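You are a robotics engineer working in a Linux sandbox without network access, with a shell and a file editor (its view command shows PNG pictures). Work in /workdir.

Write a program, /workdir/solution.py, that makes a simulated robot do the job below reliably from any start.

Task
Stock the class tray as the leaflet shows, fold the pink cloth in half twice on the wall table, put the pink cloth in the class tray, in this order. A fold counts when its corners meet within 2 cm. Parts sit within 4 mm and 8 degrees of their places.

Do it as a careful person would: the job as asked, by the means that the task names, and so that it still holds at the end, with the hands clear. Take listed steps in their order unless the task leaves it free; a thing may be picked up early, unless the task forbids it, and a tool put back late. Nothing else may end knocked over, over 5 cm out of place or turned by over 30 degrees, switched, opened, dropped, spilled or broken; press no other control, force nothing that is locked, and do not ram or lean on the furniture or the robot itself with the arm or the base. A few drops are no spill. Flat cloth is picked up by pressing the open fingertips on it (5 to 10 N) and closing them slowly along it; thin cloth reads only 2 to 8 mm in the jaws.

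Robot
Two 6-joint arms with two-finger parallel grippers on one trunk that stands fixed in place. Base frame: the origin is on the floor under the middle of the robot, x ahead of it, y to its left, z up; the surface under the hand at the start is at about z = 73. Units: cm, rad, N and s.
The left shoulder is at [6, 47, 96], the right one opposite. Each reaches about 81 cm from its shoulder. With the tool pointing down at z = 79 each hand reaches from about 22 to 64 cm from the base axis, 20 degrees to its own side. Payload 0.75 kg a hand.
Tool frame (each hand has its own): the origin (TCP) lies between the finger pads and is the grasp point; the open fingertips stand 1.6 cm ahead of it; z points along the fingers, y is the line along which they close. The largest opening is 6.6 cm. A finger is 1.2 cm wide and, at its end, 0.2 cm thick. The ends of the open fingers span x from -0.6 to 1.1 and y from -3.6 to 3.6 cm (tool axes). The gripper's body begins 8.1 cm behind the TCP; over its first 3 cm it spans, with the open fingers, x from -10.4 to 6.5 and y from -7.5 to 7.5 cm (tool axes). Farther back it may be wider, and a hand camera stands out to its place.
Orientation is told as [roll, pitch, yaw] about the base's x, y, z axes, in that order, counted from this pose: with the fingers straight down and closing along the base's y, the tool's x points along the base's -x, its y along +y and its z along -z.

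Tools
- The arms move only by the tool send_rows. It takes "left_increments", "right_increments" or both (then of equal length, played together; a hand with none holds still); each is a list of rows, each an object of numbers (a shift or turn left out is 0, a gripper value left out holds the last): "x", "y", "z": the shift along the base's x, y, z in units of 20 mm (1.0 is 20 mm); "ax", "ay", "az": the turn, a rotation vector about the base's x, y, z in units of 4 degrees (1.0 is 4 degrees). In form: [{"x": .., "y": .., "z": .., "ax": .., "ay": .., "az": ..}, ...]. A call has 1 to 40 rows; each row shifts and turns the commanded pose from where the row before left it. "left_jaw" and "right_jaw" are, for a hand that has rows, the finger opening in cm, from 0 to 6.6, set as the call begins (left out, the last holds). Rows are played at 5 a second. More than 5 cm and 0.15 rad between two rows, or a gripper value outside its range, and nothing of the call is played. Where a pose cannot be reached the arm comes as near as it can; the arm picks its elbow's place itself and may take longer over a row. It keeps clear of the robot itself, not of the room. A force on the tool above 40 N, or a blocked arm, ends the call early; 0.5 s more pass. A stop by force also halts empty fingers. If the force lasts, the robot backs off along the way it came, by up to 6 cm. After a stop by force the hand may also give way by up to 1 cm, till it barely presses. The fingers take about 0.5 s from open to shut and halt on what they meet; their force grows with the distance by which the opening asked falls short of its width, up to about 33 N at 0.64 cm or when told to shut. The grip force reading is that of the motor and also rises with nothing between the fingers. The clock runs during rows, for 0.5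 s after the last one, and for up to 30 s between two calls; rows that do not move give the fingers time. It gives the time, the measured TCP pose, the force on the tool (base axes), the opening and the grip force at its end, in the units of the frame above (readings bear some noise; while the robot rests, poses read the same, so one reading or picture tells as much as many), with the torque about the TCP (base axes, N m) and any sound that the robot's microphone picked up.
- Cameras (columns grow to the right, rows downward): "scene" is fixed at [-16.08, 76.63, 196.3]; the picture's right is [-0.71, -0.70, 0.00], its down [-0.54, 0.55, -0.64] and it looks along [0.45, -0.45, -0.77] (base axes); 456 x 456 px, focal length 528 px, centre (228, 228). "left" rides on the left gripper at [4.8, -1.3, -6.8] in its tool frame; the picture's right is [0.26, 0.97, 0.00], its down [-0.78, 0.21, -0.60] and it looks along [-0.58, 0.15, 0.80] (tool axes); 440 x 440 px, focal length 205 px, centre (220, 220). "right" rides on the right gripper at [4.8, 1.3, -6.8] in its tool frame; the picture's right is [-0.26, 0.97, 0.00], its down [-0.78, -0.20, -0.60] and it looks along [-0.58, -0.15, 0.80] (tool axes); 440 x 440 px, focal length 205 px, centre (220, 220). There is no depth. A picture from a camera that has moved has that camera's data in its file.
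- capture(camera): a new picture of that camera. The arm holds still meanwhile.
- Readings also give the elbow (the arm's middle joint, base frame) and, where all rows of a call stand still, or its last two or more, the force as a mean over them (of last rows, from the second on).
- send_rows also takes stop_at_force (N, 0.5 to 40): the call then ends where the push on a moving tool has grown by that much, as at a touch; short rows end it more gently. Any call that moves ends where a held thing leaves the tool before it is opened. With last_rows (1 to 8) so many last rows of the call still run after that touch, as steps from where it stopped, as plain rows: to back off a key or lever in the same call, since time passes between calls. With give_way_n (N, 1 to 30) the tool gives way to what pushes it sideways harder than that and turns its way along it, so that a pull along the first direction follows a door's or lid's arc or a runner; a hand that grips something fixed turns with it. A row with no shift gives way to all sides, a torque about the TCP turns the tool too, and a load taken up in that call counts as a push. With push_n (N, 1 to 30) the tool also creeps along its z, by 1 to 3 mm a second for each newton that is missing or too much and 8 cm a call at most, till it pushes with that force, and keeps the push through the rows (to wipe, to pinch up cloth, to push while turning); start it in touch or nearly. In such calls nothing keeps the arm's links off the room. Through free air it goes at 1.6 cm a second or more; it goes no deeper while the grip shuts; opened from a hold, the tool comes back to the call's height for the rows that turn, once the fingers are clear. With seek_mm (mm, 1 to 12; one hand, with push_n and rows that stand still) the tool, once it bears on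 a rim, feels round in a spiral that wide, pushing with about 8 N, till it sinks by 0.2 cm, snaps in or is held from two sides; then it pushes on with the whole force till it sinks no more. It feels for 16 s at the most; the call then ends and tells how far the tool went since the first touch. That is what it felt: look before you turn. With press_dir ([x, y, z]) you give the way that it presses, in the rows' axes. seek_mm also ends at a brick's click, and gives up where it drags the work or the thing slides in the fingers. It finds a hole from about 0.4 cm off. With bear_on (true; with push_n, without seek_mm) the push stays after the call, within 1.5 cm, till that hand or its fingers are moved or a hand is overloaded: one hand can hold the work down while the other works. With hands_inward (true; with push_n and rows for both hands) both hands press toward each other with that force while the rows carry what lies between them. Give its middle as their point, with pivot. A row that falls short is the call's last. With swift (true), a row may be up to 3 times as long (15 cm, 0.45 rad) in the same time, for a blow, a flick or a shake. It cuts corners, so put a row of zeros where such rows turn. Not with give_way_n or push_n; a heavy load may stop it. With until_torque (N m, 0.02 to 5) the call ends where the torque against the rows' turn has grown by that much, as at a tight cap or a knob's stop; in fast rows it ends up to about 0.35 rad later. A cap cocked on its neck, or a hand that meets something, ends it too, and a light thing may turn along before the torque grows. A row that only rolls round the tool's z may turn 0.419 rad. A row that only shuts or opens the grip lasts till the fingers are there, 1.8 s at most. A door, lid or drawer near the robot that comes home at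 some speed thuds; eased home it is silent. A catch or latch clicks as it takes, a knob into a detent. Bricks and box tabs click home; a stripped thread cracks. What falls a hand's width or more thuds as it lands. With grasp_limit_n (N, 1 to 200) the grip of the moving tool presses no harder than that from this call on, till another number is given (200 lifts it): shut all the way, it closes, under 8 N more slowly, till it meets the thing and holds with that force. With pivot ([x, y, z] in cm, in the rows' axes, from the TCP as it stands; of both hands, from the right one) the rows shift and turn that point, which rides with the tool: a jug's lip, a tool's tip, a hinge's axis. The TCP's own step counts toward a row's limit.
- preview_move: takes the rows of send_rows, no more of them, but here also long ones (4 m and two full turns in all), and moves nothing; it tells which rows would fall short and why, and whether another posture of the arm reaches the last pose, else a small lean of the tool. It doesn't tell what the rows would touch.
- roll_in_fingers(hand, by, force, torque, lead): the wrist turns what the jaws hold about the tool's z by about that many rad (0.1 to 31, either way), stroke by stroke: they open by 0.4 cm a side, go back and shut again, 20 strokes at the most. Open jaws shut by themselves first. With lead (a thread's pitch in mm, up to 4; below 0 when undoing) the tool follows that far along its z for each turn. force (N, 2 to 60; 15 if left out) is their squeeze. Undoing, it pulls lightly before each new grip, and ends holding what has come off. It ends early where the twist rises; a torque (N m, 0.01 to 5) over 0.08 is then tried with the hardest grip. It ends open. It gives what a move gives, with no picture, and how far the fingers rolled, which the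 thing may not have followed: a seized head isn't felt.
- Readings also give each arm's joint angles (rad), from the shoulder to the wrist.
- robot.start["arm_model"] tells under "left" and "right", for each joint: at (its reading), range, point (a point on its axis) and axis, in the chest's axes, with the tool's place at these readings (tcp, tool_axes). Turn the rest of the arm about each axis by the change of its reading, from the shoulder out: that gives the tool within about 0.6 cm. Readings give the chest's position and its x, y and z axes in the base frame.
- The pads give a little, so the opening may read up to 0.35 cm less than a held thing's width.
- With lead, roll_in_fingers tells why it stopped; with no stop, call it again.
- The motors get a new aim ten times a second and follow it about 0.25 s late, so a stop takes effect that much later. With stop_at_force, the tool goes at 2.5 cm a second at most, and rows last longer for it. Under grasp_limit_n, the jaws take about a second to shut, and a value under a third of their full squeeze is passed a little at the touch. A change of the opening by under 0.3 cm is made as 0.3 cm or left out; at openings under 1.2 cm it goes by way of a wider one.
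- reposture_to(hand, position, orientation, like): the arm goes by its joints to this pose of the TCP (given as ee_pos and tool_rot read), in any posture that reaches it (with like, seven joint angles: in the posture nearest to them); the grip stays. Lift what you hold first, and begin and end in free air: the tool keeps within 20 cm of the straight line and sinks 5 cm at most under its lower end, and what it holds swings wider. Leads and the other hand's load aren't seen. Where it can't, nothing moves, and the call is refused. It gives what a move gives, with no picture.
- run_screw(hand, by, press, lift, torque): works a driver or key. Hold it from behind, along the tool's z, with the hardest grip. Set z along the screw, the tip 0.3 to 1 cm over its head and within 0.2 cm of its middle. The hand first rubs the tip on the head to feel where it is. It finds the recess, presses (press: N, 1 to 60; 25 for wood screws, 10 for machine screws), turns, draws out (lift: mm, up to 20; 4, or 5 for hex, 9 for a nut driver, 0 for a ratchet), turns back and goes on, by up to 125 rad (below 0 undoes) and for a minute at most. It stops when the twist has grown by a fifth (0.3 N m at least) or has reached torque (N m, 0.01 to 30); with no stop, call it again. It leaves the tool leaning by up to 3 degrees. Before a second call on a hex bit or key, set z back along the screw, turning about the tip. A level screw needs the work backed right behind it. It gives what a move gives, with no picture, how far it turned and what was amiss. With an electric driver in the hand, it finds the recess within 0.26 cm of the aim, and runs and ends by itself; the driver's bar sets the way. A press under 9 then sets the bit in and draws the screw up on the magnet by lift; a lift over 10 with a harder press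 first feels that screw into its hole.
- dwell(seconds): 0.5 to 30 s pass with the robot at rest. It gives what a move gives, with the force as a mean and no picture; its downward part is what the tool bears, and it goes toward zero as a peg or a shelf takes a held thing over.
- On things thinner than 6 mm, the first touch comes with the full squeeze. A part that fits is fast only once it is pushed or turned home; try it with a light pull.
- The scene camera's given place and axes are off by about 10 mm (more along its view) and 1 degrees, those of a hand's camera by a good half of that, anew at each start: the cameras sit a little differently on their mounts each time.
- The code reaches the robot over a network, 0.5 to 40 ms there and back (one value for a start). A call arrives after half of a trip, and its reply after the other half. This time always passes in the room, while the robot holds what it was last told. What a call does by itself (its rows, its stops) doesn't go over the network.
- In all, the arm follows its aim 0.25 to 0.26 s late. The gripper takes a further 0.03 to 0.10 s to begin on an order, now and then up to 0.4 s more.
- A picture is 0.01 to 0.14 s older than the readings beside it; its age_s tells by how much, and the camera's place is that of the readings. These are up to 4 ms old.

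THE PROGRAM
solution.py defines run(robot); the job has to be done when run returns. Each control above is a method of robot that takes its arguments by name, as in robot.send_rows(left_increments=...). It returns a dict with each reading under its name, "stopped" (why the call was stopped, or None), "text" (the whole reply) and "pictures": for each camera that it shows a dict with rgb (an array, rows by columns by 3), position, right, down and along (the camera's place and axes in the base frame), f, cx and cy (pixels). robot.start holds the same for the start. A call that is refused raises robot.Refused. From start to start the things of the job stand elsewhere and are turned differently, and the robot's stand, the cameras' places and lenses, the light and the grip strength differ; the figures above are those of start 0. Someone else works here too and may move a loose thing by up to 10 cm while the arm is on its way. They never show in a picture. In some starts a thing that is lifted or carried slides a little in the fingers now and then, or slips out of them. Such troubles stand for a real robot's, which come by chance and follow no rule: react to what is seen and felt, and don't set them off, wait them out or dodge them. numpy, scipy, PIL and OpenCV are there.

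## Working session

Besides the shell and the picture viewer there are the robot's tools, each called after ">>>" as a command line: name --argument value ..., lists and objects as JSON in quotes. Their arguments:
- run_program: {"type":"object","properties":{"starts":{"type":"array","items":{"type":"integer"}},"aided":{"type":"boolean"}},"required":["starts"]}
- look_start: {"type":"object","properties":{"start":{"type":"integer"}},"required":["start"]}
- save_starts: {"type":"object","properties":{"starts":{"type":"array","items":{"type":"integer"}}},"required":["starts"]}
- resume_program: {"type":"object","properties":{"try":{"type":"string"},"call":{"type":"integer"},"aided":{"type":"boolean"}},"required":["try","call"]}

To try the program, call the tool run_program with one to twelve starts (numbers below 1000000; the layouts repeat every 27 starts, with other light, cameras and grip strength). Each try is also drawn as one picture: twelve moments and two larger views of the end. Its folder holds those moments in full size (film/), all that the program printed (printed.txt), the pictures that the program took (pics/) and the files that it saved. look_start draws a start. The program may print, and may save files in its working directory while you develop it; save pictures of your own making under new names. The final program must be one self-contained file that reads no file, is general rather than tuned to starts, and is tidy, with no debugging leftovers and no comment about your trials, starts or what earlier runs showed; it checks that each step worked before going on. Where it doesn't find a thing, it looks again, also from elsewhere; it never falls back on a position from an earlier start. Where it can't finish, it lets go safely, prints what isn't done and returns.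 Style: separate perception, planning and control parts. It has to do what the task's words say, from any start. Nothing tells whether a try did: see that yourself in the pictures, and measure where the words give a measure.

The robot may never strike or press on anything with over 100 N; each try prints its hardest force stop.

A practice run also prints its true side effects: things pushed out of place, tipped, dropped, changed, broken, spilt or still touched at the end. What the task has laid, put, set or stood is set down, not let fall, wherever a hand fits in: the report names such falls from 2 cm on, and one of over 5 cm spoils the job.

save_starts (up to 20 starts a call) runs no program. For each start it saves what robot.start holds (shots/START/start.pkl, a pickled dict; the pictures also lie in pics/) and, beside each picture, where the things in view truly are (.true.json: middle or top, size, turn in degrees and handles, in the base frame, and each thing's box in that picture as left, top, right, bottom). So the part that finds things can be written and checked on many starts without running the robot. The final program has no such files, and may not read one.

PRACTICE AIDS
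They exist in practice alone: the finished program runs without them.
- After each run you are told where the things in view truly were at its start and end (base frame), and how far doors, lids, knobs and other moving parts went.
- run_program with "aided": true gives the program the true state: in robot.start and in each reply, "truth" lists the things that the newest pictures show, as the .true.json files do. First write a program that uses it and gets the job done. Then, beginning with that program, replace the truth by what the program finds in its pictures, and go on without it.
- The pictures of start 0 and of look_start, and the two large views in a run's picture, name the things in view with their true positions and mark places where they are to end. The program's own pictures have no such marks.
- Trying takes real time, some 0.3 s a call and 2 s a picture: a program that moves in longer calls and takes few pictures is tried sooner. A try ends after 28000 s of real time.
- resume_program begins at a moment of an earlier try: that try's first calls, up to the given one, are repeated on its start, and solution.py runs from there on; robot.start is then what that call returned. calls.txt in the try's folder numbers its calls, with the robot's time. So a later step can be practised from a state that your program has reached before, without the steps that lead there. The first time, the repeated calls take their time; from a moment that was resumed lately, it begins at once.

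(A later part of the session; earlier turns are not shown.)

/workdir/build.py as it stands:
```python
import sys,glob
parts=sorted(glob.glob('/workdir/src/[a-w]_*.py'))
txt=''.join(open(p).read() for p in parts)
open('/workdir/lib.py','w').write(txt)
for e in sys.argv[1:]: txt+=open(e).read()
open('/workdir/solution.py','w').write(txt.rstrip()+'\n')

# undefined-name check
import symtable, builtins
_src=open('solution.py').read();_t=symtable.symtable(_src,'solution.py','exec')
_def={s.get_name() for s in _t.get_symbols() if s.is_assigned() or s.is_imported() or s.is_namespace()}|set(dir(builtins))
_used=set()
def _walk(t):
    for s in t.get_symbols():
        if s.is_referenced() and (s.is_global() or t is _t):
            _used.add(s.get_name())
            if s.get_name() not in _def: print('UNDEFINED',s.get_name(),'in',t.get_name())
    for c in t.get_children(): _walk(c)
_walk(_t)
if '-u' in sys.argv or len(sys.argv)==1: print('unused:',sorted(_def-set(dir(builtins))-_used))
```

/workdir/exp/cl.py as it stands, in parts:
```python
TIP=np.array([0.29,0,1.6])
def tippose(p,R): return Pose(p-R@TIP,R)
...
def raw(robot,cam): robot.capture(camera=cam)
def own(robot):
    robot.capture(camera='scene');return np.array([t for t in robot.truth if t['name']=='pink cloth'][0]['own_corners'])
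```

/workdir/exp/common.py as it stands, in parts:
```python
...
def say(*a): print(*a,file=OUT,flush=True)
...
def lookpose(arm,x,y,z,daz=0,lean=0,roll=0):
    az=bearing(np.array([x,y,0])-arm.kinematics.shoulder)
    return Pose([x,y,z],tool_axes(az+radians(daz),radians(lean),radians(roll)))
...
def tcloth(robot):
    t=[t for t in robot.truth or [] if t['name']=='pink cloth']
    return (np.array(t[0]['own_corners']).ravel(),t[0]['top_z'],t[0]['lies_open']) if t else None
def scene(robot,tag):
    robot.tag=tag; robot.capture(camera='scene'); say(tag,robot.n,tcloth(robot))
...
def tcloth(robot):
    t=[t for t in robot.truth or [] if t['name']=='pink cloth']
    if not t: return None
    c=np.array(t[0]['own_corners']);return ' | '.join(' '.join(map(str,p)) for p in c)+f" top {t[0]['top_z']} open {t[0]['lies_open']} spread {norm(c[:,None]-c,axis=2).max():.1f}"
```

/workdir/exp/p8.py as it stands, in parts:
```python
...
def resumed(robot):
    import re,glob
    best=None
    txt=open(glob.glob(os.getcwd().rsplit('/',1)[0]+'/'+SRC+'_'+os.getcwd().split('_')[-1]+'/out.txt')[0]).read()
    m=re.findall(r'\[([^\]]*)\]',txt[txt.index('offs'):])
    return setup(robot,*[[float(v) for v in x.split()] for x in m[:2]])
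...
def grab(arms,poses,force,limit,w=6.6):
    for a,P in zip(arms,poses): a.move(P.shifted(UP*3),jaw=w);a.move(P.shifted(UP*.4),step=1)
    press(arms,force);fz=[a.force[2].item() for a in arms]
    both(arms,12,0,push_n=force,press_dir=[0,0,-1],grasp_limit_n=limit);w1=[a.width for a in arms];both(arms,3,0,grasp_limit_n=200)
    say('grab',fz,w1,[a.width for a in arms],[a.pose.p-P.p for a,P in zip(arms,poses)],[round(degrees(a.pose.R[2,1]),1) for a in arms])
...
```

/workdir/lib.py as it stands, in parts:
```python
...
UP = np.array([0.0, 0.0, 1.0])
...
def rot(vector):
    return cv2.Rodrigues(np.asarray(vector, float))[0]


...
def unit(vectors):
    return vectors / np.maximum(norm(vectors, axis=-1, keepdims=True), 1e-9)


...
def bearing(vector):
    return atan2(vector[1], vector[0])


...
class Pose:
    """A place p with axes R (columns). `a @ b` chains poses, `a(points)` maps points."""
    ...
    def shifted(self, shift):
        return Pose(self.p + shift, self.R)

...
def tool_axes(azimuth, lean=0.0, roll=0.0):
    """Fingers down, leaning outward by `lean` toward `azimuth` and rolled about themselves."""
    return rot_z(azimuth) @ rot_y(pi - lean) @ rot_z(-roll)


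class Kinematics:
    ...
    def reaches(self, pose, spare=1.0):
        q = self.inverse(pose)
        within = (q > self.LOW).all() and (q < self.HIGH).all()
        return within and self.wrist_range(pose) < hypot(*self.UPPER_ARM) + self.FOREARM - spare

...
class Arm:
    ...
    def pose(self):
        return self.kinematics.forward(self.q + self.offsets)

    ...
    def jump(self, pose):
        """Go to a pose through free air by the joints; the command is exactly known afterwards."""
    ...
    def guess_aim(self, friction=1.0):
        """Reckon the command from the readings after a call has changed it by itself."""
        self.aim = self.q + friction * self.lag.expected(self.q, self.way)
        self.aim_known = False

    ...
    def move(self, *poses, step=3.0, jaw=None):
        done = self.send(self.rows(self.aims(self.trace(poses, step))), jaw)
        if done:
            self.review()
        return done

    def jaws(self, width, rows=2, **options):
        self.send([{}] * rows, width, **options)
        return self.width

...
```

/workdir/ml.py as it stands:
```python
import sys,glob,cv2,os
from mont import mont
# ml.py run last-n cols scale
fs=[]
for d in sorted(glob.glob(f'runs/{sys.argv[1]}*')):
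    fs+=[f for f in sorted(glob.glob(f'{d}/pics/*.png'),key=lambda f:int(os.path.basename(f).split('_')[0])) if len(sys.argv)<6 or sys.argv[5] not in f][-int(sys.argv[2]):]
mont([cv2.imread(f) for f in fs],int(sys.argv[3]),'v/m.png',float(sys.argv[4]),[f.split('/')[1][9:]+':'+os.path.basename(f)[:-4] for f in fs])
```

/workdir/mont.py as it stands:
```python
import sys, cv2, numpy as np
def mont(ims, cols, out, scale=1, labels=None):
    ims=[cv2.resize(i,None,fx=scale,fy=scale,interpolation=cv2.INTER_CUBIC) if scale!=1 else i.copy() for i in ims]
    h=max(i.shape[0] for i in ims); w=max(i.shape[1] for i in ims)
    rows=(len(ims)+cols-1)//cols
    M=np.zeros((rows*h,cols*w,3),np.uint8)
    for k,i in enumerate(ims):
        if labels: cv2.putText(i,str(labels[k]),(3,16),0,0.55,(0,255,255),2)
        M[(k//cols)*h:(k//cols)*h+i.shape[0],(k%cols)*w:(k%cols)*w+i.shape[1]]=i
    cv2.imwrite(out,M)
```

>>> run_program --starts '[12,21,13,6]' --aided true

```text
start 12: the program ran to its end; ended at 41 s after 33 calls; force stops 0; side effects: none; picture: runs/036_start12/film.png
truly, at the start (base frame, cm): class tray middle [48.2, -35.5, 76.4], turned -86.0 degrees; ribbon spool middle [29.8, 34.9, 74.2], turned -11.0 degrees; ribbon spool middle [48.6, 43.4, 74.5], turned -15.0 degrees; ribbon spool middle [38.6, 43.8, 74.5], turned 76.0 degrees; ribbon spool middle [47.7, 31.3, 74.5], turned 166.0 degrees; ribbon spool middle [31.6, 21.9, 73.9], turned 3.0 degrees; stamen tube middle [41.2, 49.6, 76.4], turned -75.0 degrees; stamen tube middle [55.3, 27.0, 77.0], turned -83.0 degrees; stamen tube middle [59.6, 34.5, 77.0], turned -83.0 degrees; stamen tube middle [62.9, 47.8, 76.4], turned 81.0 degrees; tint pot middle [66.5, 26.0, 75.1], turned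 36.0 degrees; tint pot middle [37.4, 34.1, 75.7], turned 118.0 degrees; pink cloth middle [43.4, -0.2, 73.1], its own corners [[29.8, 16.6, 73.1], [29.2, -16.6, 73.1], [56.8, -16.5, 73.1], [57.6, 15.6, 73.1]], 99% lying open; wall table top [51.0, 0.0, 73.0], turned -90.0 degrees; class tray top [42.4, -36.0, 73.5], turned -86.0 degrees; parts board middle [47.2, 34.5, 74.1], turned -90.0 degrees
truly, at the end (base frame, cm): class tray middle [48.2, -35.5, 76.4], turned -86.0 degrees; ribbon spool middle [29.8, 34.9, 74.2], turned -11.0 degrees; ribbon spool middle [48.6, 43.4, 74.5], turned -15.0 degrees; ribbon spool middle [38.6, 43.8, 74.5], turned 76.0 degrees; ribbon spool middle [47.7, 31.3, 74.5], turned 166.0 degrees; ribbon spool middle [31.6, 21.9, 73.9], turned 3.0 degrees; stamen tube middle [41.2, 49.6, 76.4], turned -75.0 degrees; stamen tube middle [55.3, 27.0, 77.0], turned -83.0 degrees; stamen tube middle [59.6, 34.5, 77.0], turned -83.0 degrees; stamen tube middle [62.9, 47.8, 76.4], turned 81.0 degrees; tint pot middle [66.5, 26.0, 75.1], turned 36.0 degrees; tint pot middle [37.4, 34.1, 75.7], turned 118.0 degrees; pink cloth middle [43.4, -0.2, 73.1], its own corners [[29.8, 16.6, 73.1], [29.2, -16.6, 73.1], [56.8, -16.5, 73.1], [57.6, 15.6, 73.1]], 99% lying open; wall table top [51.0, 0.0, 73.0], turned -90.0 degrees; class tray top [42.4, -36.0, 73.5], turned -86.0 degrees; parts board middle [47.2, 34.5, 74.1], turned -90.0 degrees

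start 21: the program ran to its end; ended at 128 s after 99 calls; force stops 0; side effects: none; picture: runs/036_start21/film.png
truly, at the start (base frame, cm): class tray middle [46.9, -35.1, 76.4], turned -93.0 degrees; ribbon spool middle [43.5, 44.2, 74.5], turned -116.0 degrees; ribbon spool middle [33.1, 39.2, 74.5], turned -145.0 degrees; ribbon spool middle [42.4, 27.8, 74.5], turned 129.0 degrees; ribbon spool middle [30.4, 47.1, 73.9], turned 1.0 degrees; ribbon spool middle [52.9, 35.0, 74.5], turned 77.0 degrees; stamen tube middle [32.2, 28.6, 77.0], turned 81.0 degrees; stamen tube middle [70.7, 38.6, 76.4], turned -105.0 degrees; stamen tube middle [67.0, 29.3, 76.4], turned 47.0 degrees; stamen tube middle [53.0, 40.2, 77.0], turned 66.0 degrees; tint pot middle [68.0, 34.2, 75.1], turned 178.0 degrees; tint pot middle [53.1, 46.5, 75.1], turned 90.0 degrees; pink cloth middle [44.2, 4.1, 73.1], its own corners [[28.7, 19.2, 73.1], [32.0, -13.9, 73.1], [59.5, -10.6, 73.1], [56.4, 21.4, 73.1]], 99% lying open; wall table top [51.0, 0.0, 73.0], turned -90.0 degrees; class tray top [41.1, -34.8, 73.5], turned -93.0 degrees; leaflet middle [68.6, 0.8, 87.7], turned -91.0 degrees
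truly, at the end (base frame, cm): class tray middle [46.9, -35.1, 76.4], turned -93.0 degrees; ribbon spool middle [43.5, 44.2, 74.5], turned -116.0 degrees; ribbon spool middle [33.1, 39.2, 74.5], turned -145.0 degrees; ribbon spool middle [30.4, 47.1, 73.9], turned 1.0 degrees; ribbon spool middle [52.9, 35.0, 74.5], turned 77.0 degrees; stamen tube middle [32.2, 28.6, 77.0], turned 81.0 degrees; stamen tube middle [70.7, 38.6, 76.4], turned -105.0 degrees; stamen tube middle [67.0, 29.3, 76.4], turned 47.0 degrees; stamen tube middle [53.0, 40.2, 77.0], turned 66.0 degrees; tint pot middle [68.0, 34.2, 75.1], turned 178.0 degrees; tint pot middle [53.1, 46.5, 75.1], turned 90.0 degrees; pink cloth middle [39.0, -0.1, 74.5], its own corners [[41.0, 2.3, 73.1], [42.8, 4.5, 74.3], [40.4, -13.5, 73.1], [43.9, 10.0, 73.2]], 27% lying open; wall table top [51.0, 0.0, 73.0], turned -90.0 degrees; class tray top [41.1, -34.8, 73.5], turned -93.0 degrees; parts board middle [47.2, 34.5, 74.1], turned -90.0 degrees; leaflet middle [68.6, 0.8, 87.7], turned -91.0 degrees

start 13: the program ran to its end; ended at 143 s after 99 calls; force stops 0; side effects: none; picture: runs/036_start13/film.png
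truly, at the start (base frame, cm): class tray middle [49.8, -35.0, 76.4], turned -93.0 degrees; ribbon spool middle [53.2, 26.9, 74.5], turned -4.0 degrees; ribbon spool middle [38.9, 22.3, 73.9], turned 3.0 degrees; ribbon spool middle [31.1, 46.6, 73.9], turned 155.0 degrees; ribbon spool middle [31.3, 27.0, 74.4], turned 111.0 degrees; ribbon spool middle [33.9, 35.4, 74.5], turned -179.0 degrees; stamen tube middle [39.1, 35.0, 77.0], turned 158.0 degrees; stamen tube middle [41.8, 42.7, 77.0], turned -175.0 degrees; stamen tube middle [48.2, 41.3, 77.0], turned -66.0 degrees; stamen tube middle [67.5, 32.1, 76.4], turned -87.0 degrees; tint pot middle [69.3, 43.5, 75.1], turned -131.0 degrees; tint pot middle [65.2, 28.9, 74.3], turned 94.0 degrees; pink cloth middle [42.9, -2.8, 73.1], its own corners [[29.1, 13.8, 73.1], [28.8, -19.4, 73.1], [56.5, -19.0, 73.1], [56.9, 13.1, 73.1]], 100% lying open; wall table top [51.0, 0.0, 73.0], turned -90.0 degrees; class tray top [44.1, -34.7, 73.5], turned -93.0 degrees; parts board middle [47.2, 34.5, 74.1], turned -90.0 degrees
truly, at the end (base frame, cm): class tray middle [49.8, -35.0, 76.4], turned -93.0 degrees; ribbon spool middle [53.2, 26.9, 74.5], turned -4.0 degrees; ribbon spool middle [38.9, 22.3, 73.9], turned 3.0 degrees; ribbon spool middle [31.1, 46.6, 73.9], turned 155.0 degrees; ribbon spool middle [31.3, 27.0, 74.4], turned 111.0 degrees; ribbon spool middle [33.9, 35.4, 74.5], turned -179.0 degrees; stamen tube middle [39.1, 35.0, 77.0], turned 158.0 degrees; stamen tube middle [41.8, 42.7, 77.0], turned -175.0 degrees; stamen tube middle [48.2, 41.3, 77.0], turned -66.0 degrees; stamen tube middle [67.5, 32.1, 76.4], turned -87.0 degrees; tint pot middle [69.3, 43.5, 75.1], turned -131.0 degrees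; tint pot middle [65.2, 28.9, 74.3], turned 94.0 degrees; pink cloth middle [40.7, 3.0, 74.0], its own corners [[48.7, 11.5, 73.1], [47.9, 6.9, 73.0], [48.8, 7.2, 73.1], [49.3, 7.8, 73.2]], 24% lying open; wall table top [51.0, 0.0, 73.0], turned -90.0 degrees; class tray top [44.1, -34.7, 73.5], turned -93.0 degrees; parts board middle [47.2, 34.5, 74.1], turned -90.0 degrees

start 6: the program ran to its end; ended at 130 s after 99 calls; force stops 0; side effects: none; picture: runs/036_start6/film.png
truly, at the start (base frame, cm): class tray middle [54.1, -35.1, 76.4], turned 96.0 degrees; ribbon spool middle [31.1, 22.8, 74.2], turned 25.0 degrees; ribbon spool middle [40.9, 46.0, 74.2], turned -35.0 degrees; ribbon spool middle [30.4, 37.5, 74.3], turned -5.0 degrees; ribbon spool middle [69.5, 35.1, 73.9], turned -56.0 degrees; ribbon spool middle [54.4, 47.5, 73.9], turned -151.0 degrees; stamen tube middle [44.8, 29.5, 77.0], turned 24.0 degrees; stamen tube middle [66.1, 31.8, 73.8], turned 87.0 degrees; stamen tube middle [53.5, 26.3, 77.0], turned -6.0 degrees; stamen tube middle [44.4, 35.8, 77.0], turned -97.0 degrees; tint pot middle [32.3, 30.1, 75.7], turned -103.0 degrees; tint pot middle [68.1, 42.4, 75.1], turned -100.0 degrees; pink cloth middle [45.7, 1.5, 73.1], its own corners [[31.8, 18.0, 73.1], [31.7, -15.2, 73.1], [59.4, -14.6, 73.1], [59.6, 17.5, 73.1]], 98% lying open; wall table top [51.0, 0.0, 73.0], turned -90.0 degrees; class tray top [59.8, -34.5, 73.5], turned 96.0 degrees; parts board middle [47.2, 34.5, 74.1], turned -90.0 degrees
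truly, at the end (base frame, cm): class tray middle [54.1, -35.1, 76.4], turned 96.0 degrees; ribbon spool middle [31.1, 22.8, 74.2], turned 25.0 degrees; ribbon spool middle [40.9, 46.0, 74.2], turned -35.0 degrees; ribbon spool middle [30.4, 37.5, 74.3], turned -5.0 degrees; ribbon spool middle [69.5, 35.1, 73.9], turned -56.0 degrees; ribbon spool middle [54.4, 47.5, 73.9], turned -151.0 degrees; stamen tube middle [44.8, 29.5, 77.0], turned 24.0 degrees; stamen tube middle [66.1, 31.8, 73.8], turned 87.0 degrees; stamen tube middle [53.5, 26.3, 77.0], turned -6.0 degrees; stamen tube middle [44.4, 35.8, 77.0], turned -97.0 degrees; tint pot middle [32.3, 30.1, 75.7], turned -103.0 degrees; tint pot middle [68.1, 42.4, 75.1], turned -100.0 degrees; pink cloth middle [43.4, 1.0, 73.9], its own corners [[53.5, -3.7, 73.1], [52.1, 0.1, 73.0], [51.3, -3.4, 73.1], [52.3, -5.0, 73.1]], 26% lying open; wall table top [51.0, 0.0, 73.0], turned -90.0 degrees; class tray top [59.8, -34.5, 73.5], turned 96.0 degrees; leaflet middle [68.1, 1.4, 87.7], turned -88.0 degrees
```

```bash
cd /workdir; for d in runs/036*; do echo $d; tail -n +3 $d/out.txt | cut -c1-220; done; python - <<'E'
import glob,cv2,os
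from mont import mont
fs=[]
for s in (13,6,21):
    a=sorted(glob.glob(f'runs/036_start{s}/pics/*.png'),key=lambda f:int(os.path.basename(f).split('_')[0]))
    fs+=[a[-11],a[-10],a[-8],a[-7],a[-2]]
mont([cv2.imread(f) for f in fs],5,'v/m.png',.7,[f.split('/')[1][9:]+':'+os.path.basename(f)[:-4] for f in fs])
E
```

```text
runs/036_start12
mp
    self.take(self.robot.reposture_to(hand=self.side, position=goal.p.tolist(), orientation=orientation.tolist(),
              ~~~~~~~~~~~~~~~~~~~~~~~^^^^^^^^^^^^^^^^^^^^^^^^^^^^^^^^^^^^^^^^^^^^^^^^^^^^^^^^^^^^^^^^^^^^^^^^^^^^
                                      like=np.insert(aim, 2, 0.0).tolist()))
                                      ^^^^^^^^^^^^^^^^^^^^^^^^^^^^^^^^^^^^^
  File "solution.py", line 634, in call
    r=getattr(s.r,name)(**k); s.n+=1
           ~~~~~~~~~~~~^^
Refused: it found no way there; nothing moved

runs/036_start13
grab [8.8, 9.1] [0.24, 0.24] [0.2, 0.2] [array([ 0.12, -0.02,  0.4 ]), array([ 0.07,  0.28, -0.04])] [0.1, -0.2]
tent 51 34.9 14.2 73.1 | 34.3 -19.8 73.1 | 51.8 -19.8 73.1 | 52.1 13.3 73.1 top 80.0 open 0.66 spread 38.0
[0.2, 0.2] [array([43.5 , 10.73, 78.73]), array([ 43.21, -16.79,  78.38])]
  lt [array([ 0., -0.]), array([0., 0.])]
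  lt [array([-0.15,  0.55]), array([ 1.53, 10.2 ])]
hang 57 57.5 15.9 75.1 | 24.1 10.8 76.0 | 24.3 9.5 75.9 | 56.8 15.1 75.2 top 88.2 open 0.13 spread 33.8
no pose left [57.1   1.47 74.4 ] [-10.26  24.04] [ 0.69  1.2   0.62  0.16  0.88 -2.31]
  lt [array([-10.26,  24.04]), array([ 0., 30.])]
down 59 58.4 13.1 73.1 | 25.0 7.4 73.0 | 25.3 7.0 72.8 | 58.4 11.1 73.1 top 76.1 open 0.45 spread 33.9
laid 63 58.3 13.2 73.1 | 25.0 7.5 73.0 | 25.4 7.0 72.8 | 58.4 11.1 73.1 top 75.2 open 0.49 spread 33.8
2 leans [36. 36.] [42.11  7.42 43.21  0.01]
grab [16.3, 14.5] [0.28, 0.28] [0.24, 0.24] [array([ 1.07, -0.93,  0.7 ]), array([0.66, 0.96, 0.33])] [0.2, -0.8]
tent2 83 54.0 13.0 73.1 | 31.6 8.6 73.2 | 31.7 8.3 73.1 | 54.4 10.9 73.1 top 81.0 open 0.33 spread 22.9
[0.24, 0.24] [array([43.29,  6.21, 78.91]), array([43.81,  1.02, 78.33])]
  lt [array([36.,  0.]), array([36., -0.])]
  lt [array([36.,  0.]), array([37.58, -9.61])]
hang2 89 54.9 11.5 75.8 | 49.7 8.5 75.0 | 50.0 9.0 74.9 | 53.0 8.6 74.8 top 92.4 open 0.09 spread 6.1
no pose left [36.78  5.51 75.59] [36.   18.33] [0.91 0.6  1.97 2.6  0.14 3.08]
no pose left [35.41  5.31 74.5 ] [36. 20.] [0.95 0.62 2.   3.02 0.18 2.68]
short left [ 1.31 -0.01  1.27] t: 126.0
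left_ee_pos: [36.54, 6.26, 76.65]
left_tool_rot: [0.405, -0.562, -1.705]
left_contact_force: [1.0, -2.3, 2.5]
left_torque: [-0.3, 0.01, -0.14]
left_width: 0.24
left_gripper_force: 33.0
left_joint angles: [0.895, 0.606, 0.0, 1.953, 2.41, 0.124, -3.077]
left_elbow: [19.81, 29.8, 117.29]
left 
  lt [array([36., 20.]), array([ 36., -20.])]
down2 91 50.3 10.3 73.1 | 48.4 6.5 73.0 | 49.4 6.7 73.1 | 49.7 7.2 73.1 top 77.4 open 0.21 spread 4.2
laid2 95 48.7 11.5 73.1 | 47.9 6.9 73.0 | 48.8 7.2 73.1 | 49.3 7.8 73.2 top 77.1 open 0.24 spread 4.7
done 99 48.7 11.5 73.1 | 47.9 6.9 73.0 | 48.8 7.2 73.1 | 49.3 7.8 73.2 top 77.1 open 0.24 spread 4.7
runs/036_start21
grab [2.7, 11.2] [0.0, 0.19] [0.0, 0.19] [array([ 0.11, -0.05,  0.42]), array([0.5 , 0.67, 0.44])] [-1.1, -0.0]
tent 51 27.2 16.1 73.1 | 29.9 -10.7 73.1 | 57.7 -11.2 73.1 | 54.5 21.7 73.1 top 75.8 open 0.92 spread 40.9
[0.0, 0.19] [array([55.98,  4.53, 76.09]), array([33.38,  2.51, 73.59])]
short right [-0.95 -2.05 -5.67] t: 67.5
left_ee_pos: [55.4, 5.33, 91.27]
left_tool_rot: [0.04, -0.611, 0.107]
left_contact_force: [11.2, -13.5, -2.7]
left_torque: [-0.18, -0.18, -0.17]
left_width: 0.0
left_gripper_force: 0.1
left_joint angles: [0.853, 0.956, 0.0, 0.641, -0.546, 1.248, 1.07]
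left_elbow: [24.39, 25.9, 108.41]
right_
  lt [array([34.25, -1.12]), array([24.,  0.])]
short left [ 3.57 -8.49  0.8 ] t: 68.4
left_ee_pos: [55.58, 5.07, 91.97]
left_tool_rot: [0.019, -0.618, 0.113]
left_contact_force: [4.4, -5.3, -3.7]
left_torque: [0.23, 0.12, 0.17]
left_width: 0.0
left_gripper_force: 0.0
left_joint angles: [0.852, 0.955, 0.0, 0.625, -0.538, 1.244, 1.063]
left_elbow: [24.4, 26.0, 108.49]
left hand
short right [ 3.06 -9.18 -2.07] t: 68.4
left_ee_pos: [55.58, 5.07, 91.97]
left_tool_rot: [0.019, -0.618, 0.113]
left_contact_force: [4.4, -5.3, -3.7]
left_torque: [0.23, 0.12, 0.17]
left_width: 0.0
left_gripper_force: 0.0
left_joint angles: [0.852, 0.955, 0.0, 0.625, -0.538, 1.244, 1.063]
left_elbow: [24.4, 26.0, 108.49]
left hand
  lt [array([34.,  0.]), array([24.77,  6.83])]
hang 57 28.9 0.3 73.6 | 30.0 1.3 73.3 | 48.6 -10.5 73.1 | 44.1 18.9 73.1 top 90.0 open 0.5 spread 29.7
no pose left [53.9  -1.15 76.57] [38.91 -4.38] [ 0.95  1.2   0.63 -0.66  0.98  1.35]
no pose left [53.96 -1.84 76.03] [39.31 -6.54] [ 0.95  1.22  0.63 -0.67  0.94  1.38]
no pose left [54.02 -2.52 75.49] [39.67 -8.71] [ 0.95  1.23  0.62 -0.67  0.9   1.41]
no pose left [54.07 -3.21 74.94] [ 40.06 -11.45] [ 0.95  1.24  0.63 -0.69  0.85  1.46]
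no pose left [54.13 -3.9  74.4 ] [ 40.4 -14.2] [ 0.95  1.25  0.63 -0.7   0.8   1.51]
STOP 58 stopped in row 1 (left hand): the arm was blocked (arm near the other arm); the commanded pose is now the measured one
short left [ 2.37  7.74 16.42] t: 70.4
left_ee_pos: [55.61, 5.09, 92.16]
left_tool_rot: [0.016, -0.62, 0.115]
left_contact_force: [-9.0, 10.9, -2.3]
left_torque: [-0.16, -0.17, -0.13]
left_width: 0.0
left_gripper_force: 0.0
left_joint angles: [0.852, 0.953, 0.0, 0.621, -0.539, 1.246, 1.061]
left_elbow: [24.39, 25.99, 108.51]
left
short right [ 1.6   8.02 13.54] t: 70.4
left_ee_pos: [55.61, 5.09, 92.16]
left_tool_rot: [0.016, -0.62, 0.115]
left_contact_force: [-9.0, 10.9, -2.3]
left_torque: [-0.16, -0.17, -0.13]
left_width: 0.0
left_gripper_force: 0.0
left_joint angles: [0.852, 0.953, 0.0, 0.621, -0.539, 1.246, 1.061]
left_elbow: [24.39, 25.99, 108.51]
left
  lt [array([ 40.4, -14.2]), array([24., 30.])]
down 59 29.0 0.5 73.6 | 30.1 1.5 73.3 | 48.6 -10.5 73.1 | 44.1 18.9 73.1 top 90.1 open 0.5 spread 29.7
STOP 61 stopped in row 1 (left hand): the arm was blocked (arm near the other arm); the commanded pose is now the measured one
laid 63 28.6 0.4 73.1 | 30.1 1.8 73.1 | 48.2 -10.7 73.1 | 43.9 19.0 73.1 top 78.2 open 0.53 spread 30.0
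2 leans [36. 36.] [38.11  0.36 39.93 -9.57]
grab [15.9, 15.1] [0.28, 0.19] [0.25, 0.15] [array([ 0.69, -1.17,  0.36]), array([1.13, 0.47, 0.25])] [0.8, 1.1]
tent2 83 30.0 2.1 73.1 | 34.7 1.2 73.1 | 42.6 -12.0 73.5 | 38.9 15.2 73.1 top 80.5 open 0.35 spread 27.5
[0.25, 0.15] [array([38.84, -0.95, 78.72]), array([40.94, -8.92, 78.45])]
  lt [array([36.,  0.]), array([36., -0.])]
  lt [array([36.,  0.]), array([36., -0.])]
hang2 89 42.6 1.8 73.1 | 49.8 3.6 78.0 | 47.2 -8.4 79.8 | 46.3 8.7 73.9 top 88.8 open 0.16 spread 18.1
no pose right [34.56 -9.63 74.5 ] [ 36. -20.] [ 0.77  0.57  2.11  2.02  0.38 -3.03]
short left [2.23 0.73 1.7 ] t: 112.5
left_ee_pos: [34.6, -0.3, 77.7]
left_tool_rot: [0.363, -0.609, -1.616]
left_contact_force: [2.8, -0.2, 2.9]
left_torque: [0.16, 0.32, -0.09]
left_width: 0.25
left_gripper_force: 32.1
left_joint angles: [1.026, 0.663, 0.0, 1.78, 0.59, 0.005, -1.065]
left_elbow: [18.01, 27.21, 116.0]
left han
short right [2.27 0.53 1.78] t: 112.5
left_ee_pos: [34.6, -0.3, 77.7]
left_tool_rot: [0.363, -0.609, -1.616]
left_contact_force: [2.8, -0.2, 2.9]
left_torque: [0.16, 0.32, -0.09]
left_width: 0.25
left_gripper_force: 32.1
left_joint angles: [1.026, 0.663, 0.0, 1.78, 0.59, 0.005, -1.065]
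left_elbow: [18.01, 27.21, 116.0]
left han
  lt [array([36., 20.]), array([ 36., -20.])]
down2 91 41.0 2.3 73.1 | 42.7 4.6 74.3 | 41.0 -10.5 73.1 | 43.9 10.0 73.1 top 78.6 open 0.23 spread 20.7
laid2 95 41.0 2.3 73.1 | 42.8 4.5 74.3 | 40.4 -13.5 73.1 | 43.9 10.0 73.2 top 77.9 open 0.27 spread 23.8
done 99 41.0 2.3 73.1 | 42.8 4.5 74.3 | 40.4 -13.5 73.1 | 43.9 10.0 73.2 top 77.9 open 0.27 spread 23.8
runs/036_start6
grab [7.8, 10.2] [0.23, 0.27] [0.2, 0.27] [array([ 0.  , -0.16, -0.12]), array([-0.01,  0.18, -0.29])] [0.1, -0.2]
tent 51 36.9 18.4 73.1 | 36.8 -15.6 73.1 | 56.3 -15.0 73.1 | 54.3 18.1 73.1 top 79.5 open 0.69 spread 38.6
[0.2, 0.23] [array([45.32, 15.2 , 77.9 ]), array([ 45.36, -12.11,  77.95])]
  lt [array([0., 0.]), array([ 0., -0.])]
  lt [array([-10.22,  49.36]), array([ 0., -0.])]
hang 57 62.7 -3.0 75.7 | 29.7 -8.4 76.2 | 29.5 -9.6 76.4 | 62.3 -4.3 76.0 top 88.4 open 0.18 spread 33.9
  lt [array([ 0., 30.]), array([ 3.35, -9.07])]
down 59 62.3 -1.0 73.1 | 28.6 -5.3 73.1 | 29.2 -7.8 73.1 | 61.9 -1.2 73.1 top 75.9 open 0.49 spread 34.0
laid 63 62.3 -1.1 73.1 | 28.6 -5.5 73.1 | 29.3 -8.0 73.1 | 62.0 -1.4 73.1 top 75.2 open 0.51 spread 34.0
2 leans [36. 36.] [43.95  5.67 45.17 -1.73]
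grab [13.3, 15.7] [0.35, 0.27] [0.35, 0.23] [array([ 0.85, -0.75,  0.2 ]), array([0.57, 1.01, 0.03])] [0.6, -0.5]
tent2 83 59.3 -1.9 73.1 | 34.6 -5.0 73.1 | 35.4 -7.2 73.1 | 58.1 -3.4 73.1 top 81.4 open 0.37 spread 24.9
[0.31, 0.23] [array([44.9 ,  4.97, 78.4 ]), array([45.88, -0.74, 78.17])]
  lt [array([36.,  0.]), array([36., -0.])]
  lt [array([36.,  0.]), array([ 37.74, -12.48])]
hang2 89 55.8 -3.4 75.6 | 55.7 -0.2 75.4 | 55.8 -3.0 76.3 | 55.8 -4.2 78.3 top 92.8 open 0.1 spread 4.9
no pose left [37.21  3.5  74.5 ] [36. 20.] [0.95 0.66 1.89 3.03 0.12 2.68]
  lt [array([36., 20.]), array([ 36., -20.])]
down2 91 53.5 -3.9 73.1 | 52.2 0.0 73.0 | 51.3 -3.5 73.1 | 52.2 -5.1 73.1 top 77.9 open 0.22 spread 5.1
laid2 95 53.5 -3.7 73.1 | 52.1 0.1 73.0 | 51.3 -3.4 73.1 | 52.3 -5.0 73.1 top 76.2 open 0.26 spread 5.1
done 99 53.5 -3.7 73.1 | 52.1 0.1 73.0 | 51.3 -3.4 73.1 | 52.3 -5.0 73.1 top 76.2 open 0.26 spread 5.1
```

View /workdir/v/m.png

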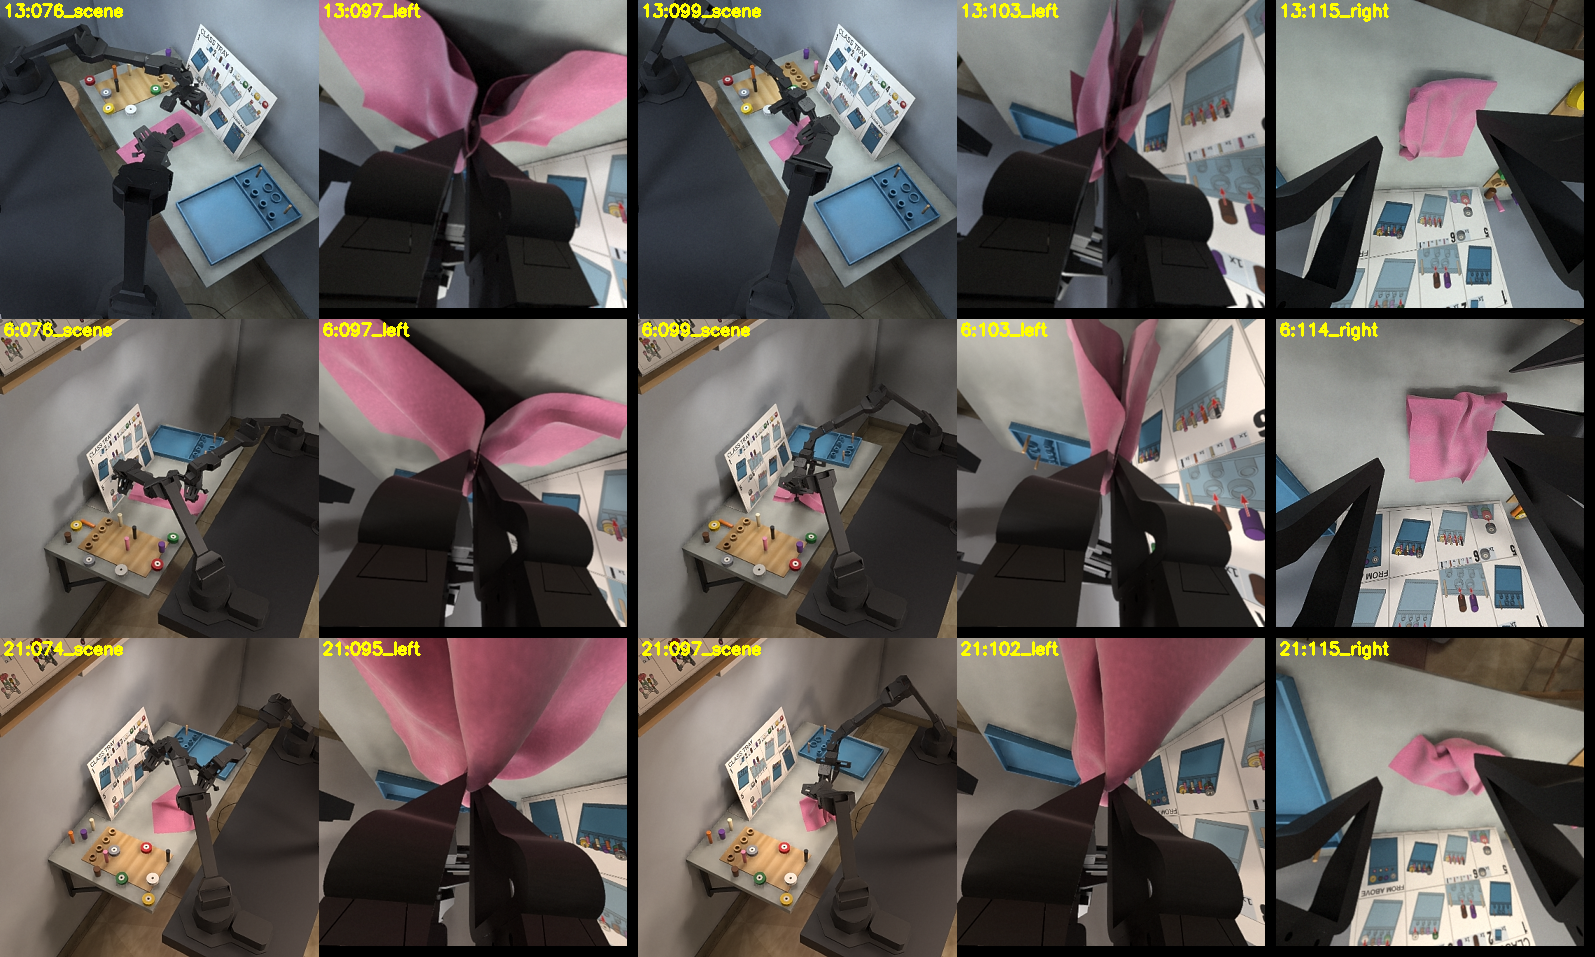

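```bash
cd /workdir; for d in runs/015* runs/016* runs/017*; do echo $d; grep -E "^(laid|edge|shut|apex|down|done|over|end|STOP)" $d/out.txt | cut -c1-170; done
```

```text
runs/015_start0
edge v [8.53 8.86] u 1.1380343782791602 dir [ 0.03  0.7  -0.71]
shut 0.22 32.6 43.6 12.2 73.1 | 42.9 -20.7 75.9 | 43.8 -19.7 74.1 | 44.1 11.6 73.1 top 77.5 open 0.46 spread 33.0
apex 0.19 43.3 7.7 73.1 | 44.4 -19.4 87.6 | 45.7 -19.3 86.5 | 43.9 7.1 73.1 top 89.7 open 0.38 spread 30.8 20
down 43.3 7.8 73.1 | 43.2 2.7 75.6 | 45.0 2.5 73.5 | 43.9 7.1 73.1 top 77.2 open 0.24 spread 5.7 26
done 34 43.3 7.7 73.2 | 43.8 10.1 73.1 | 44.1 9.5 73.7 | 43.9 7.1 73.1 top 76.4 open 0.27 spread 3.0
runs/016_start4
edge v [8.59 8.98] u 1.5025898449802337 dir [-0.02  0.7  -0.71]
shut 0.16 33.3 42.9 11.2 73.1 | 44.4 -21.3 74.1 | 44.8 -20.8 74.0 | 43.4 10.5 73.1 top 76.9 open 0.47 spread 32.5
apex 0.16 42.9 3.9 73.1 | 49.9 -22.7 84.5 | 42.9 -24.8 73.6 | 44.7 5.0 73.2 top 88.0 open 0.41 spread 30.4 19
down 42.9 3.9 73.1 | 49.4 -4.4 74.9 | 47.8 -17.2 73.2 | 44.7 5.1 73.2 top 76.3 open 0.3 spread 22.5 23
done 28 42.6 6.1 73.1 | 48.8 -2.4 78.9 | 46.9 -12.3 74.8 | 44.4 7.4 73.2 top 84.0 open 0.28 spread 19.9
shut 0.0 25.0 42.6 6.1 73.1 | 49.4 -0.6 74.5 | 46.8 -12.2 74.8 | 44.4 7.4 73.2 top 76.7 open 0.28 spread 19.8
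over 42.6 6.1 73.1 | 49.4 -0.6 74.5 | 46.8 -12.2 74.8 | 44.4 7.4 73.2 top 76.7 open 0.28 spread 19.8
end 50 42.6 6.1 73.1 | 49.4 -0.6 74.5 | 46.8 -12.2 74.8 | 44.4 7.4 73.2 top 76.7 open 0.28 spread 19.8
runs/017_start1
shut [(array([ 0.59, -0.36,  0.01]), 0.2, 32.9), (array([0.11, 0.07, 0.07]), 0.24, 5.0)]
laid 54 40.3 10.5 73.1 | 43.0 -19.4 73.7 | 42.0 -19.8 75.9 | 40.9 10.4 73.1 top 77.3 open 0.46 spread 30.5
edge v [11.93 11.56] u -9.099500703833698 -16.25 55
shut [0.1, 0.1, 0.1, 0.1] 33.0 73
apex 0.1 40.8 6.1 73.1 | 44.4 -20.7 80.7 | 44.0 -22.2 83.9 | 41.3 6.1 73.1 top 86.5 open 0.39 spread 30.5 79
down 40.8 6.1 73.1 | 45.4 -8.2 73.2 | 42.4 1.9 73.3 | 41.3 6.0 73.1 top 76.5 open 0.26 spread 15.0 82
done 88 40.4 8.1 73.1 | 44.8 -6.1 73.2 | 42.0 3.9 73.3 | 40.9 8.0 73.1 top 76.1 open 0.27 spread 14.9
shut 0.14 33.1
over 41.2 -22.4 73.7 | 47.8 -34.5 74.3 | 42.9 -28.5 73.7 | 41.7 -22.4 73.6 top 78.5 open 0.27 spread 13.8
end 108 41.2 -22.3 73.7 | 47.7 -34.2 73.7 | 43.0 -26.9 73.8 | 41.7 -22.4 73.6 top 77.0 open 0.28 spread 13.6
runs/017_start23
shut [(array([ 0.5 , -0.53, -0.08]), 0.42, 3.7), (array([ 0.03,  0.47, -0.01]), 0.2, 12.4)]
laid 54 40.7 21.6 73.2 | 42.5 -8.8 77.1 | 40.4 -8.8 76.2 | 40.9 21.5 73.1 top 77.3 open 0.45 spread 30.7
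edge v [11.67 11.63] u -8.155513292582249 -15.780759648418979 55
shut [0.0, 0.0, 0.0, 0.0] 18.9 73
apex 0.0 40.7 21.6 73.2 | 42.6 -8.7 77.0 | 40.6 -8.8 76.2 | 40.9 21.5 73.1 top 77.3 open 0.45 spread 30.6 79
down 40.7 21.6 73.2 | 42.6 -8.7 77.0 | 40.6 -8.8 76.2 | 40.9 21.5 73.1 top 77.3 open 0.45 spread 30.6 82
done 88 40.7 21.6 73.2 | 42.6 -8.7 77.0 | 40.6 -8.8 76.2 | 40.9 21.5 73.1 top 77.3 open 0.45 spread 30.6
runs/017_start25
shut [(array([ 0.41, -0.53, -0.08]), 0.2, 32.7), (array([ 0.12,  0.07, -0.11]), 0.22, 17.4)]
STOP 50 stopped in row 6 (left hand): the force on the tool passed its limit at 40 N (the readings are from after the stop); the commanded pose is now the measured one
laid 54 57.6 1.2 73.1 | 49.2 -26.6 73.3 | 50.2 -26.9 73.1 | 57.7 -0.7 73.1 top 78.0 open 0.31 spread 29.1
edge v [12.14 11.98] u -0.9487660355114871 -4.75 55
shut [0.2, 0.2, 0.2, 0.2] 33.3 73
apex 0.2 58.0 -2.4 73.1 | 50.8 -30.7 78.4 | 52.5 -31.5 81.6 | 58.1 -4.6 73.1 top 86.4 open 0.29 spread 30.8 79
STOP 80 stopped in row 20 (right hand): the force on the tool passed its limit at 40 N (the readings are from after the stop); the commanded pose is now the measured one
STOP 81 stopped in row 5 (right hand): the force on the tool passed its limit at 40 N (the readings are from after the stop); the commanded pose is now the measured one
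down 56.6 -0.3 73.1 | 63.0 -21.6 74.9 | 64.7 -14.5 79.1 | 57.1 -2.4 73.1 top 82.2 open 0.26 spread 22.3 82
done 88 56.6 -0.3 73.1 | 63.5 -20.7 74.3 | 63.6 -12.0 76.2 | 57.1 -2.4 73.1 top 76.9 open 0.26 spread 21.6
runs/017_start3
shut [(array([ 0.03, -0.11, -0.07]), 0.22, 21.7), (array([0.95, 0.26, 0.02]), 0.78, 15.9)]
laid 54 35.6 11.4 73.1 | 33.8 -19.9 76.1 | 37.2 -19.9 76.9 | 35.8 9.9 73.1 top 77.0 open 0.48 spread 31.6
edge v [11.6 11.6] u -10.099999999999998 -16.25 55
shut [0.0, 0.0, 0.0, 0.0] 15.8 73
apex 0.0 35.6 11.4 73.1 | 34.0 -16.1 74.2 | 37.2 -16.4 74.2 | 35.8 9.9 73.1 top 74.6 open 0.46 spread 27.9 79
down 35.6 11.4 73.1 | 34.0 -16.1 74.2 | 37.2 -16.4 74.2 | 35.8 9.9 73.1 top 74.6 open 0.46 spread 27.9 82
done 88 35.6 11.4 73.1 | 34.0 -16.1 74.2 | 37.2 -16.4 74.2 | 35.8 9.9 73.1 top 74.6 open 0.46 spread 27.9
runs/017_start4
shut [(array([ 0.67, -0.29,  0.05]), 0.47, 4.0), (array([0.41, 0.5 , 0.01]), 0.16, 33.0)]
laid 54 38.3 11.8 73.1 | 39.7 -21.4 75.6 | 40.3 -21.2 75.1 | 38.8 11.2 73.1 top 76.1 open 0.46 spread 33.3
edge v [8.67 8.86] u -8.649354742144599 -16.25 55
shut [0.16, 0.16, 0.16, 0.16] 32.4 73
apex 0.16 37.6 9.2 73.1 | 45.4 -21.5 80.7 | 38.1 -20.3 73.7 | 38.8 10.2 73.1 top 85.9 open 0.43 spread 33.3 79
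runs/017_start7
shut [(array([0.12, 0.17, 0.17]), 0.18, 25.5), (array([0.3 , 0.71, 0.06]), 0.22, 25.1)]
laid 54 35.2 15.2 73.1 | 38.1 -14.7 75.9 | 38.8 -14.9 75.6 | 38.9 15.6 73.1 top 77.4 open 0.5 spread 30.6
edge v [11.71 11.52] u -9.95523914386375 -16.25 55
shut [0.0, 0.0, 0.0, 0.0] 19.2 73
apex 0.0 35.2 15.2 73.1 | 38.3 -14.0 76.1 | 39.0 -14.2 75.7 | 38.9 15.6 73.1 top 76.3 open 0.49 spread 29.9 79
down 35.2 15.3 73.1 | 38.3 -14.0 76.1 | 39.0 -14.2 75.7 | 38.9 15.6 73.1 top 76.3 open 0.49 spread 29.9 82
done 88 35.1 15.1 73.1 | 38.3 -14.0 76.1 | 39.0 -14.2 75.7 | 38.7 15.4 73.1 top 76.3 open 0.49 spread 29.7
```

```bash
cd /workdir; cat > exp/p15.py <<'E'
SRC='032'
def reachp(a,g,psi):
    for lean in range(0,50,3):
        P=tippose(g,tool_axes(psi,radians(lean)))
        if a.kinematics.reaches(P,1.2): return P,lean
def go(robot):
    L,R=resumed(robot);no=int(os.getcwd().split('start')[-1])
    tee(robot,L,R,*{0:(3.2,58,3.2),1:(3.2,58,3.2),4:(2.5,55,2.5),7:(3.2,55,3)}.get(no))
def tee(robot,L,R,tab,tilt,h):
    c=own(robot);ey=unit((c[0]+c[3]-c[1]-c[2])*[1,1,0]);ex=np.cross(ey,UP);psi=bearing(ex);sg=1 if SRC=='022' else -1
    end=c[1:3].mean(0);end=end+ey*((c[1:3]-end)@ey).max()
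    g=end+sg*ex*6.0+ey*(3.3+tab);g[2]=73.2
    def Q(d,z,t,lean=0,local=TIP,side=0):
        T=rot(ex*radians(t))@tool_axes(psi,radians(lean));return Pose(g+ey*d+ex*side+UP*(z-.2)-T@local,T)
    low=lambda w:[.29,-w/2,1.6]
    R.jump(Q(-14,13,50));R.jaws(6.6,1)
    P,l0=reachp(L,g,psi);L.jump(P.shifted(UP*8));say('lean',l0)
    grab([L],[P],12,12,6.6);L.guess_aim(0);side=(L.pose(TIP)-g)@ex;d0=(L.pose(TIP)-g)@ey
    L.move(Q(d0,3,0,l0,side=side),step=1);say('4',L.width,L.pose(TIP)-g,tcloth(robot))
    L.move(Q(d0+1.5,h,-tilt,l0*.7,side=side),step=1.5);L.move(Q(d0+1.5,h,-tilt,l0*.7,side=side));dl=(L.pose(TIP)-g)@ey
    R.move(Q(dl-6,3,55,0,low(4.5),side),jaw=4.5);R.move(Q(dl-5.5,.5,55,0,low(4.5),side),step=1);raw(robot,'right');say('up',L.width,L.pose(TIP)-g,R.pose(low(4.5))-g,tcloth(robot))
    R.move(Q(dl-1.0,.5,55,0,low(4.5),side),step=1);raw(robot,'right')
    for w,z in ((2.5,1.3),(1.2,1.8),(0,2)):R.move(Q(dl-1.2,z,55,0,low(w),side),jaw=w,step=1)
    R.jaws(0,4);say('shut',R.width,robot.n);raw(robot,'right')
    L.jaws(4,3);L.move(Q(6,h+4,-tilt+10,l0*.7,side=side),step=1.5);L.move(lookpose(L,g[0]-6,g[1]+28,88,0,25,40),jaw=6.6);raw(robot,'right')
    R.move(Q(-6,4,50,side=side),Q(-8,7,45,side=side),step=1.2);raw(robot,'right');say('back',tcloth(robot))
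    R.move(Q(-5,13,45,side=side),step=1.2);raw(robot,'right');raw(robot,'left');c=own(robot);say('apex',R.width,tcloth(robot),robot.n)
    left=(c[0]+c[3])/2;av=(left-g)@ey;side=(left-g)@ex+sg*6.0
    for t in range(35,70,3):
        if R.kinematics.reaches(Q(av-2,2,t,side=side),1.0): break
    say('left end',av,side,'tilt',t)
    R.move(Q(av-16,13,t,side=side),Q(av-12,11,t,side=side),Q(av-7,6,t,side=side),step=1.2)
    R.move(Q(av-4.5,2.2,t,side=side),step=1);raw(robot,'left');say('down',R.pose(TIP)-g,tcloth(robot),robot.n)
    for w in (1.5,3):R.move(Q(av-4.5,2.2,t,0,low(w),side),jaw=w,step=1)
    R.move(R.pose.shifted(ey*3.5-UP*.3),step=1);R.move(R.pose.shifted(UP*8-ey*1));raw(robot,'left');scene(robot,'done')
E
python build.py exp/common.py exp/cl.py exp/cl2.py exp/p8.py exp/f1.py exp/p15.py
```

```text
(no output)
```

>>> resume_program --try "032_start0" --call 54 --aided true

```text
start 0: the program ran to its end; ended at 138 s after 43 calls; force stops 0; side effects: class cloth is still touched; picture: runs/037_start0/film.png
truly, at the start (base frame, cm): class tray middle [53.4, -29.7, 76.4], turned -93.0 degrees; ribbon spool middle [43.7, 37.9, 74.5], turned 152.0 degrees; ribbon spool middle [48.1, 51.1, 74.2], turned -62.0 degrees; ribbon spool middle [45.3, 25.8, 73.9], turned 90.0 degrees; ribbon spool middle [36.4, 48.5, 74.4], turned -161.0 degrees; ribbon spool middle [73.2, 49.2, 73.9], turned -35.0 degrees; stamen tube middle [35.3, 34.2, 76.4], turned -33.0 degrees; stamen tube middle [38.0, 26.5, 73.9], turned 175.0 degrees; stamen tube middle [51.9, 33.8, 77.0], turned -110.0 degrees; stamen tube middle [72.5, 34.0, 76.4], turned -66.0 degrees; tint pot middle [57.7, 36.3, 75.7], turned -70.0 degrees; tint pot middle [59.5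, 43.9, 75.7], turned 123.0 degrees; pink cloth middle [49.1, 2.8, 73.1], its own corners [[35.4, 19.5, 73.1], [35.0, -13.7, 73.1], [62.6, -13.5, 73.1], [63.2, 18.7, 73.1]], 98% lying open; wall table top [56.0, 5.0, 73.0], turned -90.0 degrees; class tray top [47.6, -29.4, 73.5], turned -93.0 degrees
truly, at the end (base frame, cm): class tray middle [53.4, -28.7, 76.4], turned -95.0 degrees; ribbon spool middle [43.7, 37.9, 74.5], turned 152.0 degrees; ribbon spool middle [48.1, 51.1, 74.2], turned -62.0 degrees; ribbon spool middle [45.3, 25.8, 73.9], turned 90.0 degrees; ribbon spool middle [36.4, 48.5, 74.4], turned -161.0 degrees; ribbon spool middle [73.2, 49.2, 73.9], turned -35.0 degrees; stamen tube middle [35.3, 34.2, 76.4], turned -33.0 degrees; stamen tube middle [38.0, 26.5, 73.9], turned 175.0 degrees; stamen tube middle [51.9, 33.8, 77.0], turned -110.0 degrees; stamen tube middle [72.5, 34.0, 76.4], turned -66.0 degrees; tint pot middle [57.7, 36.3, 75.7], turned -70.0 degrees; tint pot middle [59.5, 43.9, 75.7], turned 123.0 degrees; pink cloth middle [45.6, 4.0, 74.8], its own corners [[52.5, 13.3, 73.1], [48.5, -6.2, 75.0], [46.9, 5.6, 81.0], [53.7, 11.0, 73.1]], 29% lying open; wall table top [56.0, 5.0, 73.0], turned -90.0 degrees; class tray top [47.7, -28.2, 73.5], turned -95.0 degrees; leaflet middle [72.6, 7.3, 87.7], turned -88.0 degrees
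```

```bash
cd /workdir; cat runs/037_start0/out.txt; python ml.py 037 10 5 0.7 scene
```

```text
lean 27
grab [12.7] [0.25] [0.22] [array([ 0.67, -0.77,  0.13])] [-0.7]
4 0.22 [ 0.32 -1.01  2.17] 53.3 19.4 73.1 | 47.2 -14.0 73.1 | 47.4 -14.0 73.1 | 53.5 18.7 73.1 top 75.5 open 0.48 spread 34.0
up 0.22 [0.83 0.78 3.  ] [ 0.23 -4.49  0.83] 53.1 16.8 73.1 | 47.2 -11.2 73.1 | 47.8 -11.0 73.3 | 53.4 16.1 73.1 top 78.9 open 0.39 spread 28.6
shut 0.78 23
back 52.6 13.5 73.1 | 43.8 -15.4 73.1 | 43.6 -17.9 77.5 | 53.6 11.4 73.1 top 80.9 open 0.44 spread 33.0
apex 0.74 52.5 13.3 73.1 | 44.4 -16.3 73.1 | 43.6 -14.8 83.8 | 53.7 11.0 73.1 top 87.1 open 0.41 spread 31.4 34
left end 20.250226007970813 0.9573550551083976 tilt 44
down [ 3.37 15.56  1.85] 52.5 13.3 73.1 | 46.9 -9.8 75.8 | 48.5 5.7 73.2 | 53.7 11.0 73.1 top 76.7 open 0.3 spread 23.9 37
done 43 52.5 13.3 73.1 | 48.5 -6.2 75.0 | 46.9 5.6 81.0 | 53.7 11.0 73.1 top 83.8 open 0.29 spread 20.0
```

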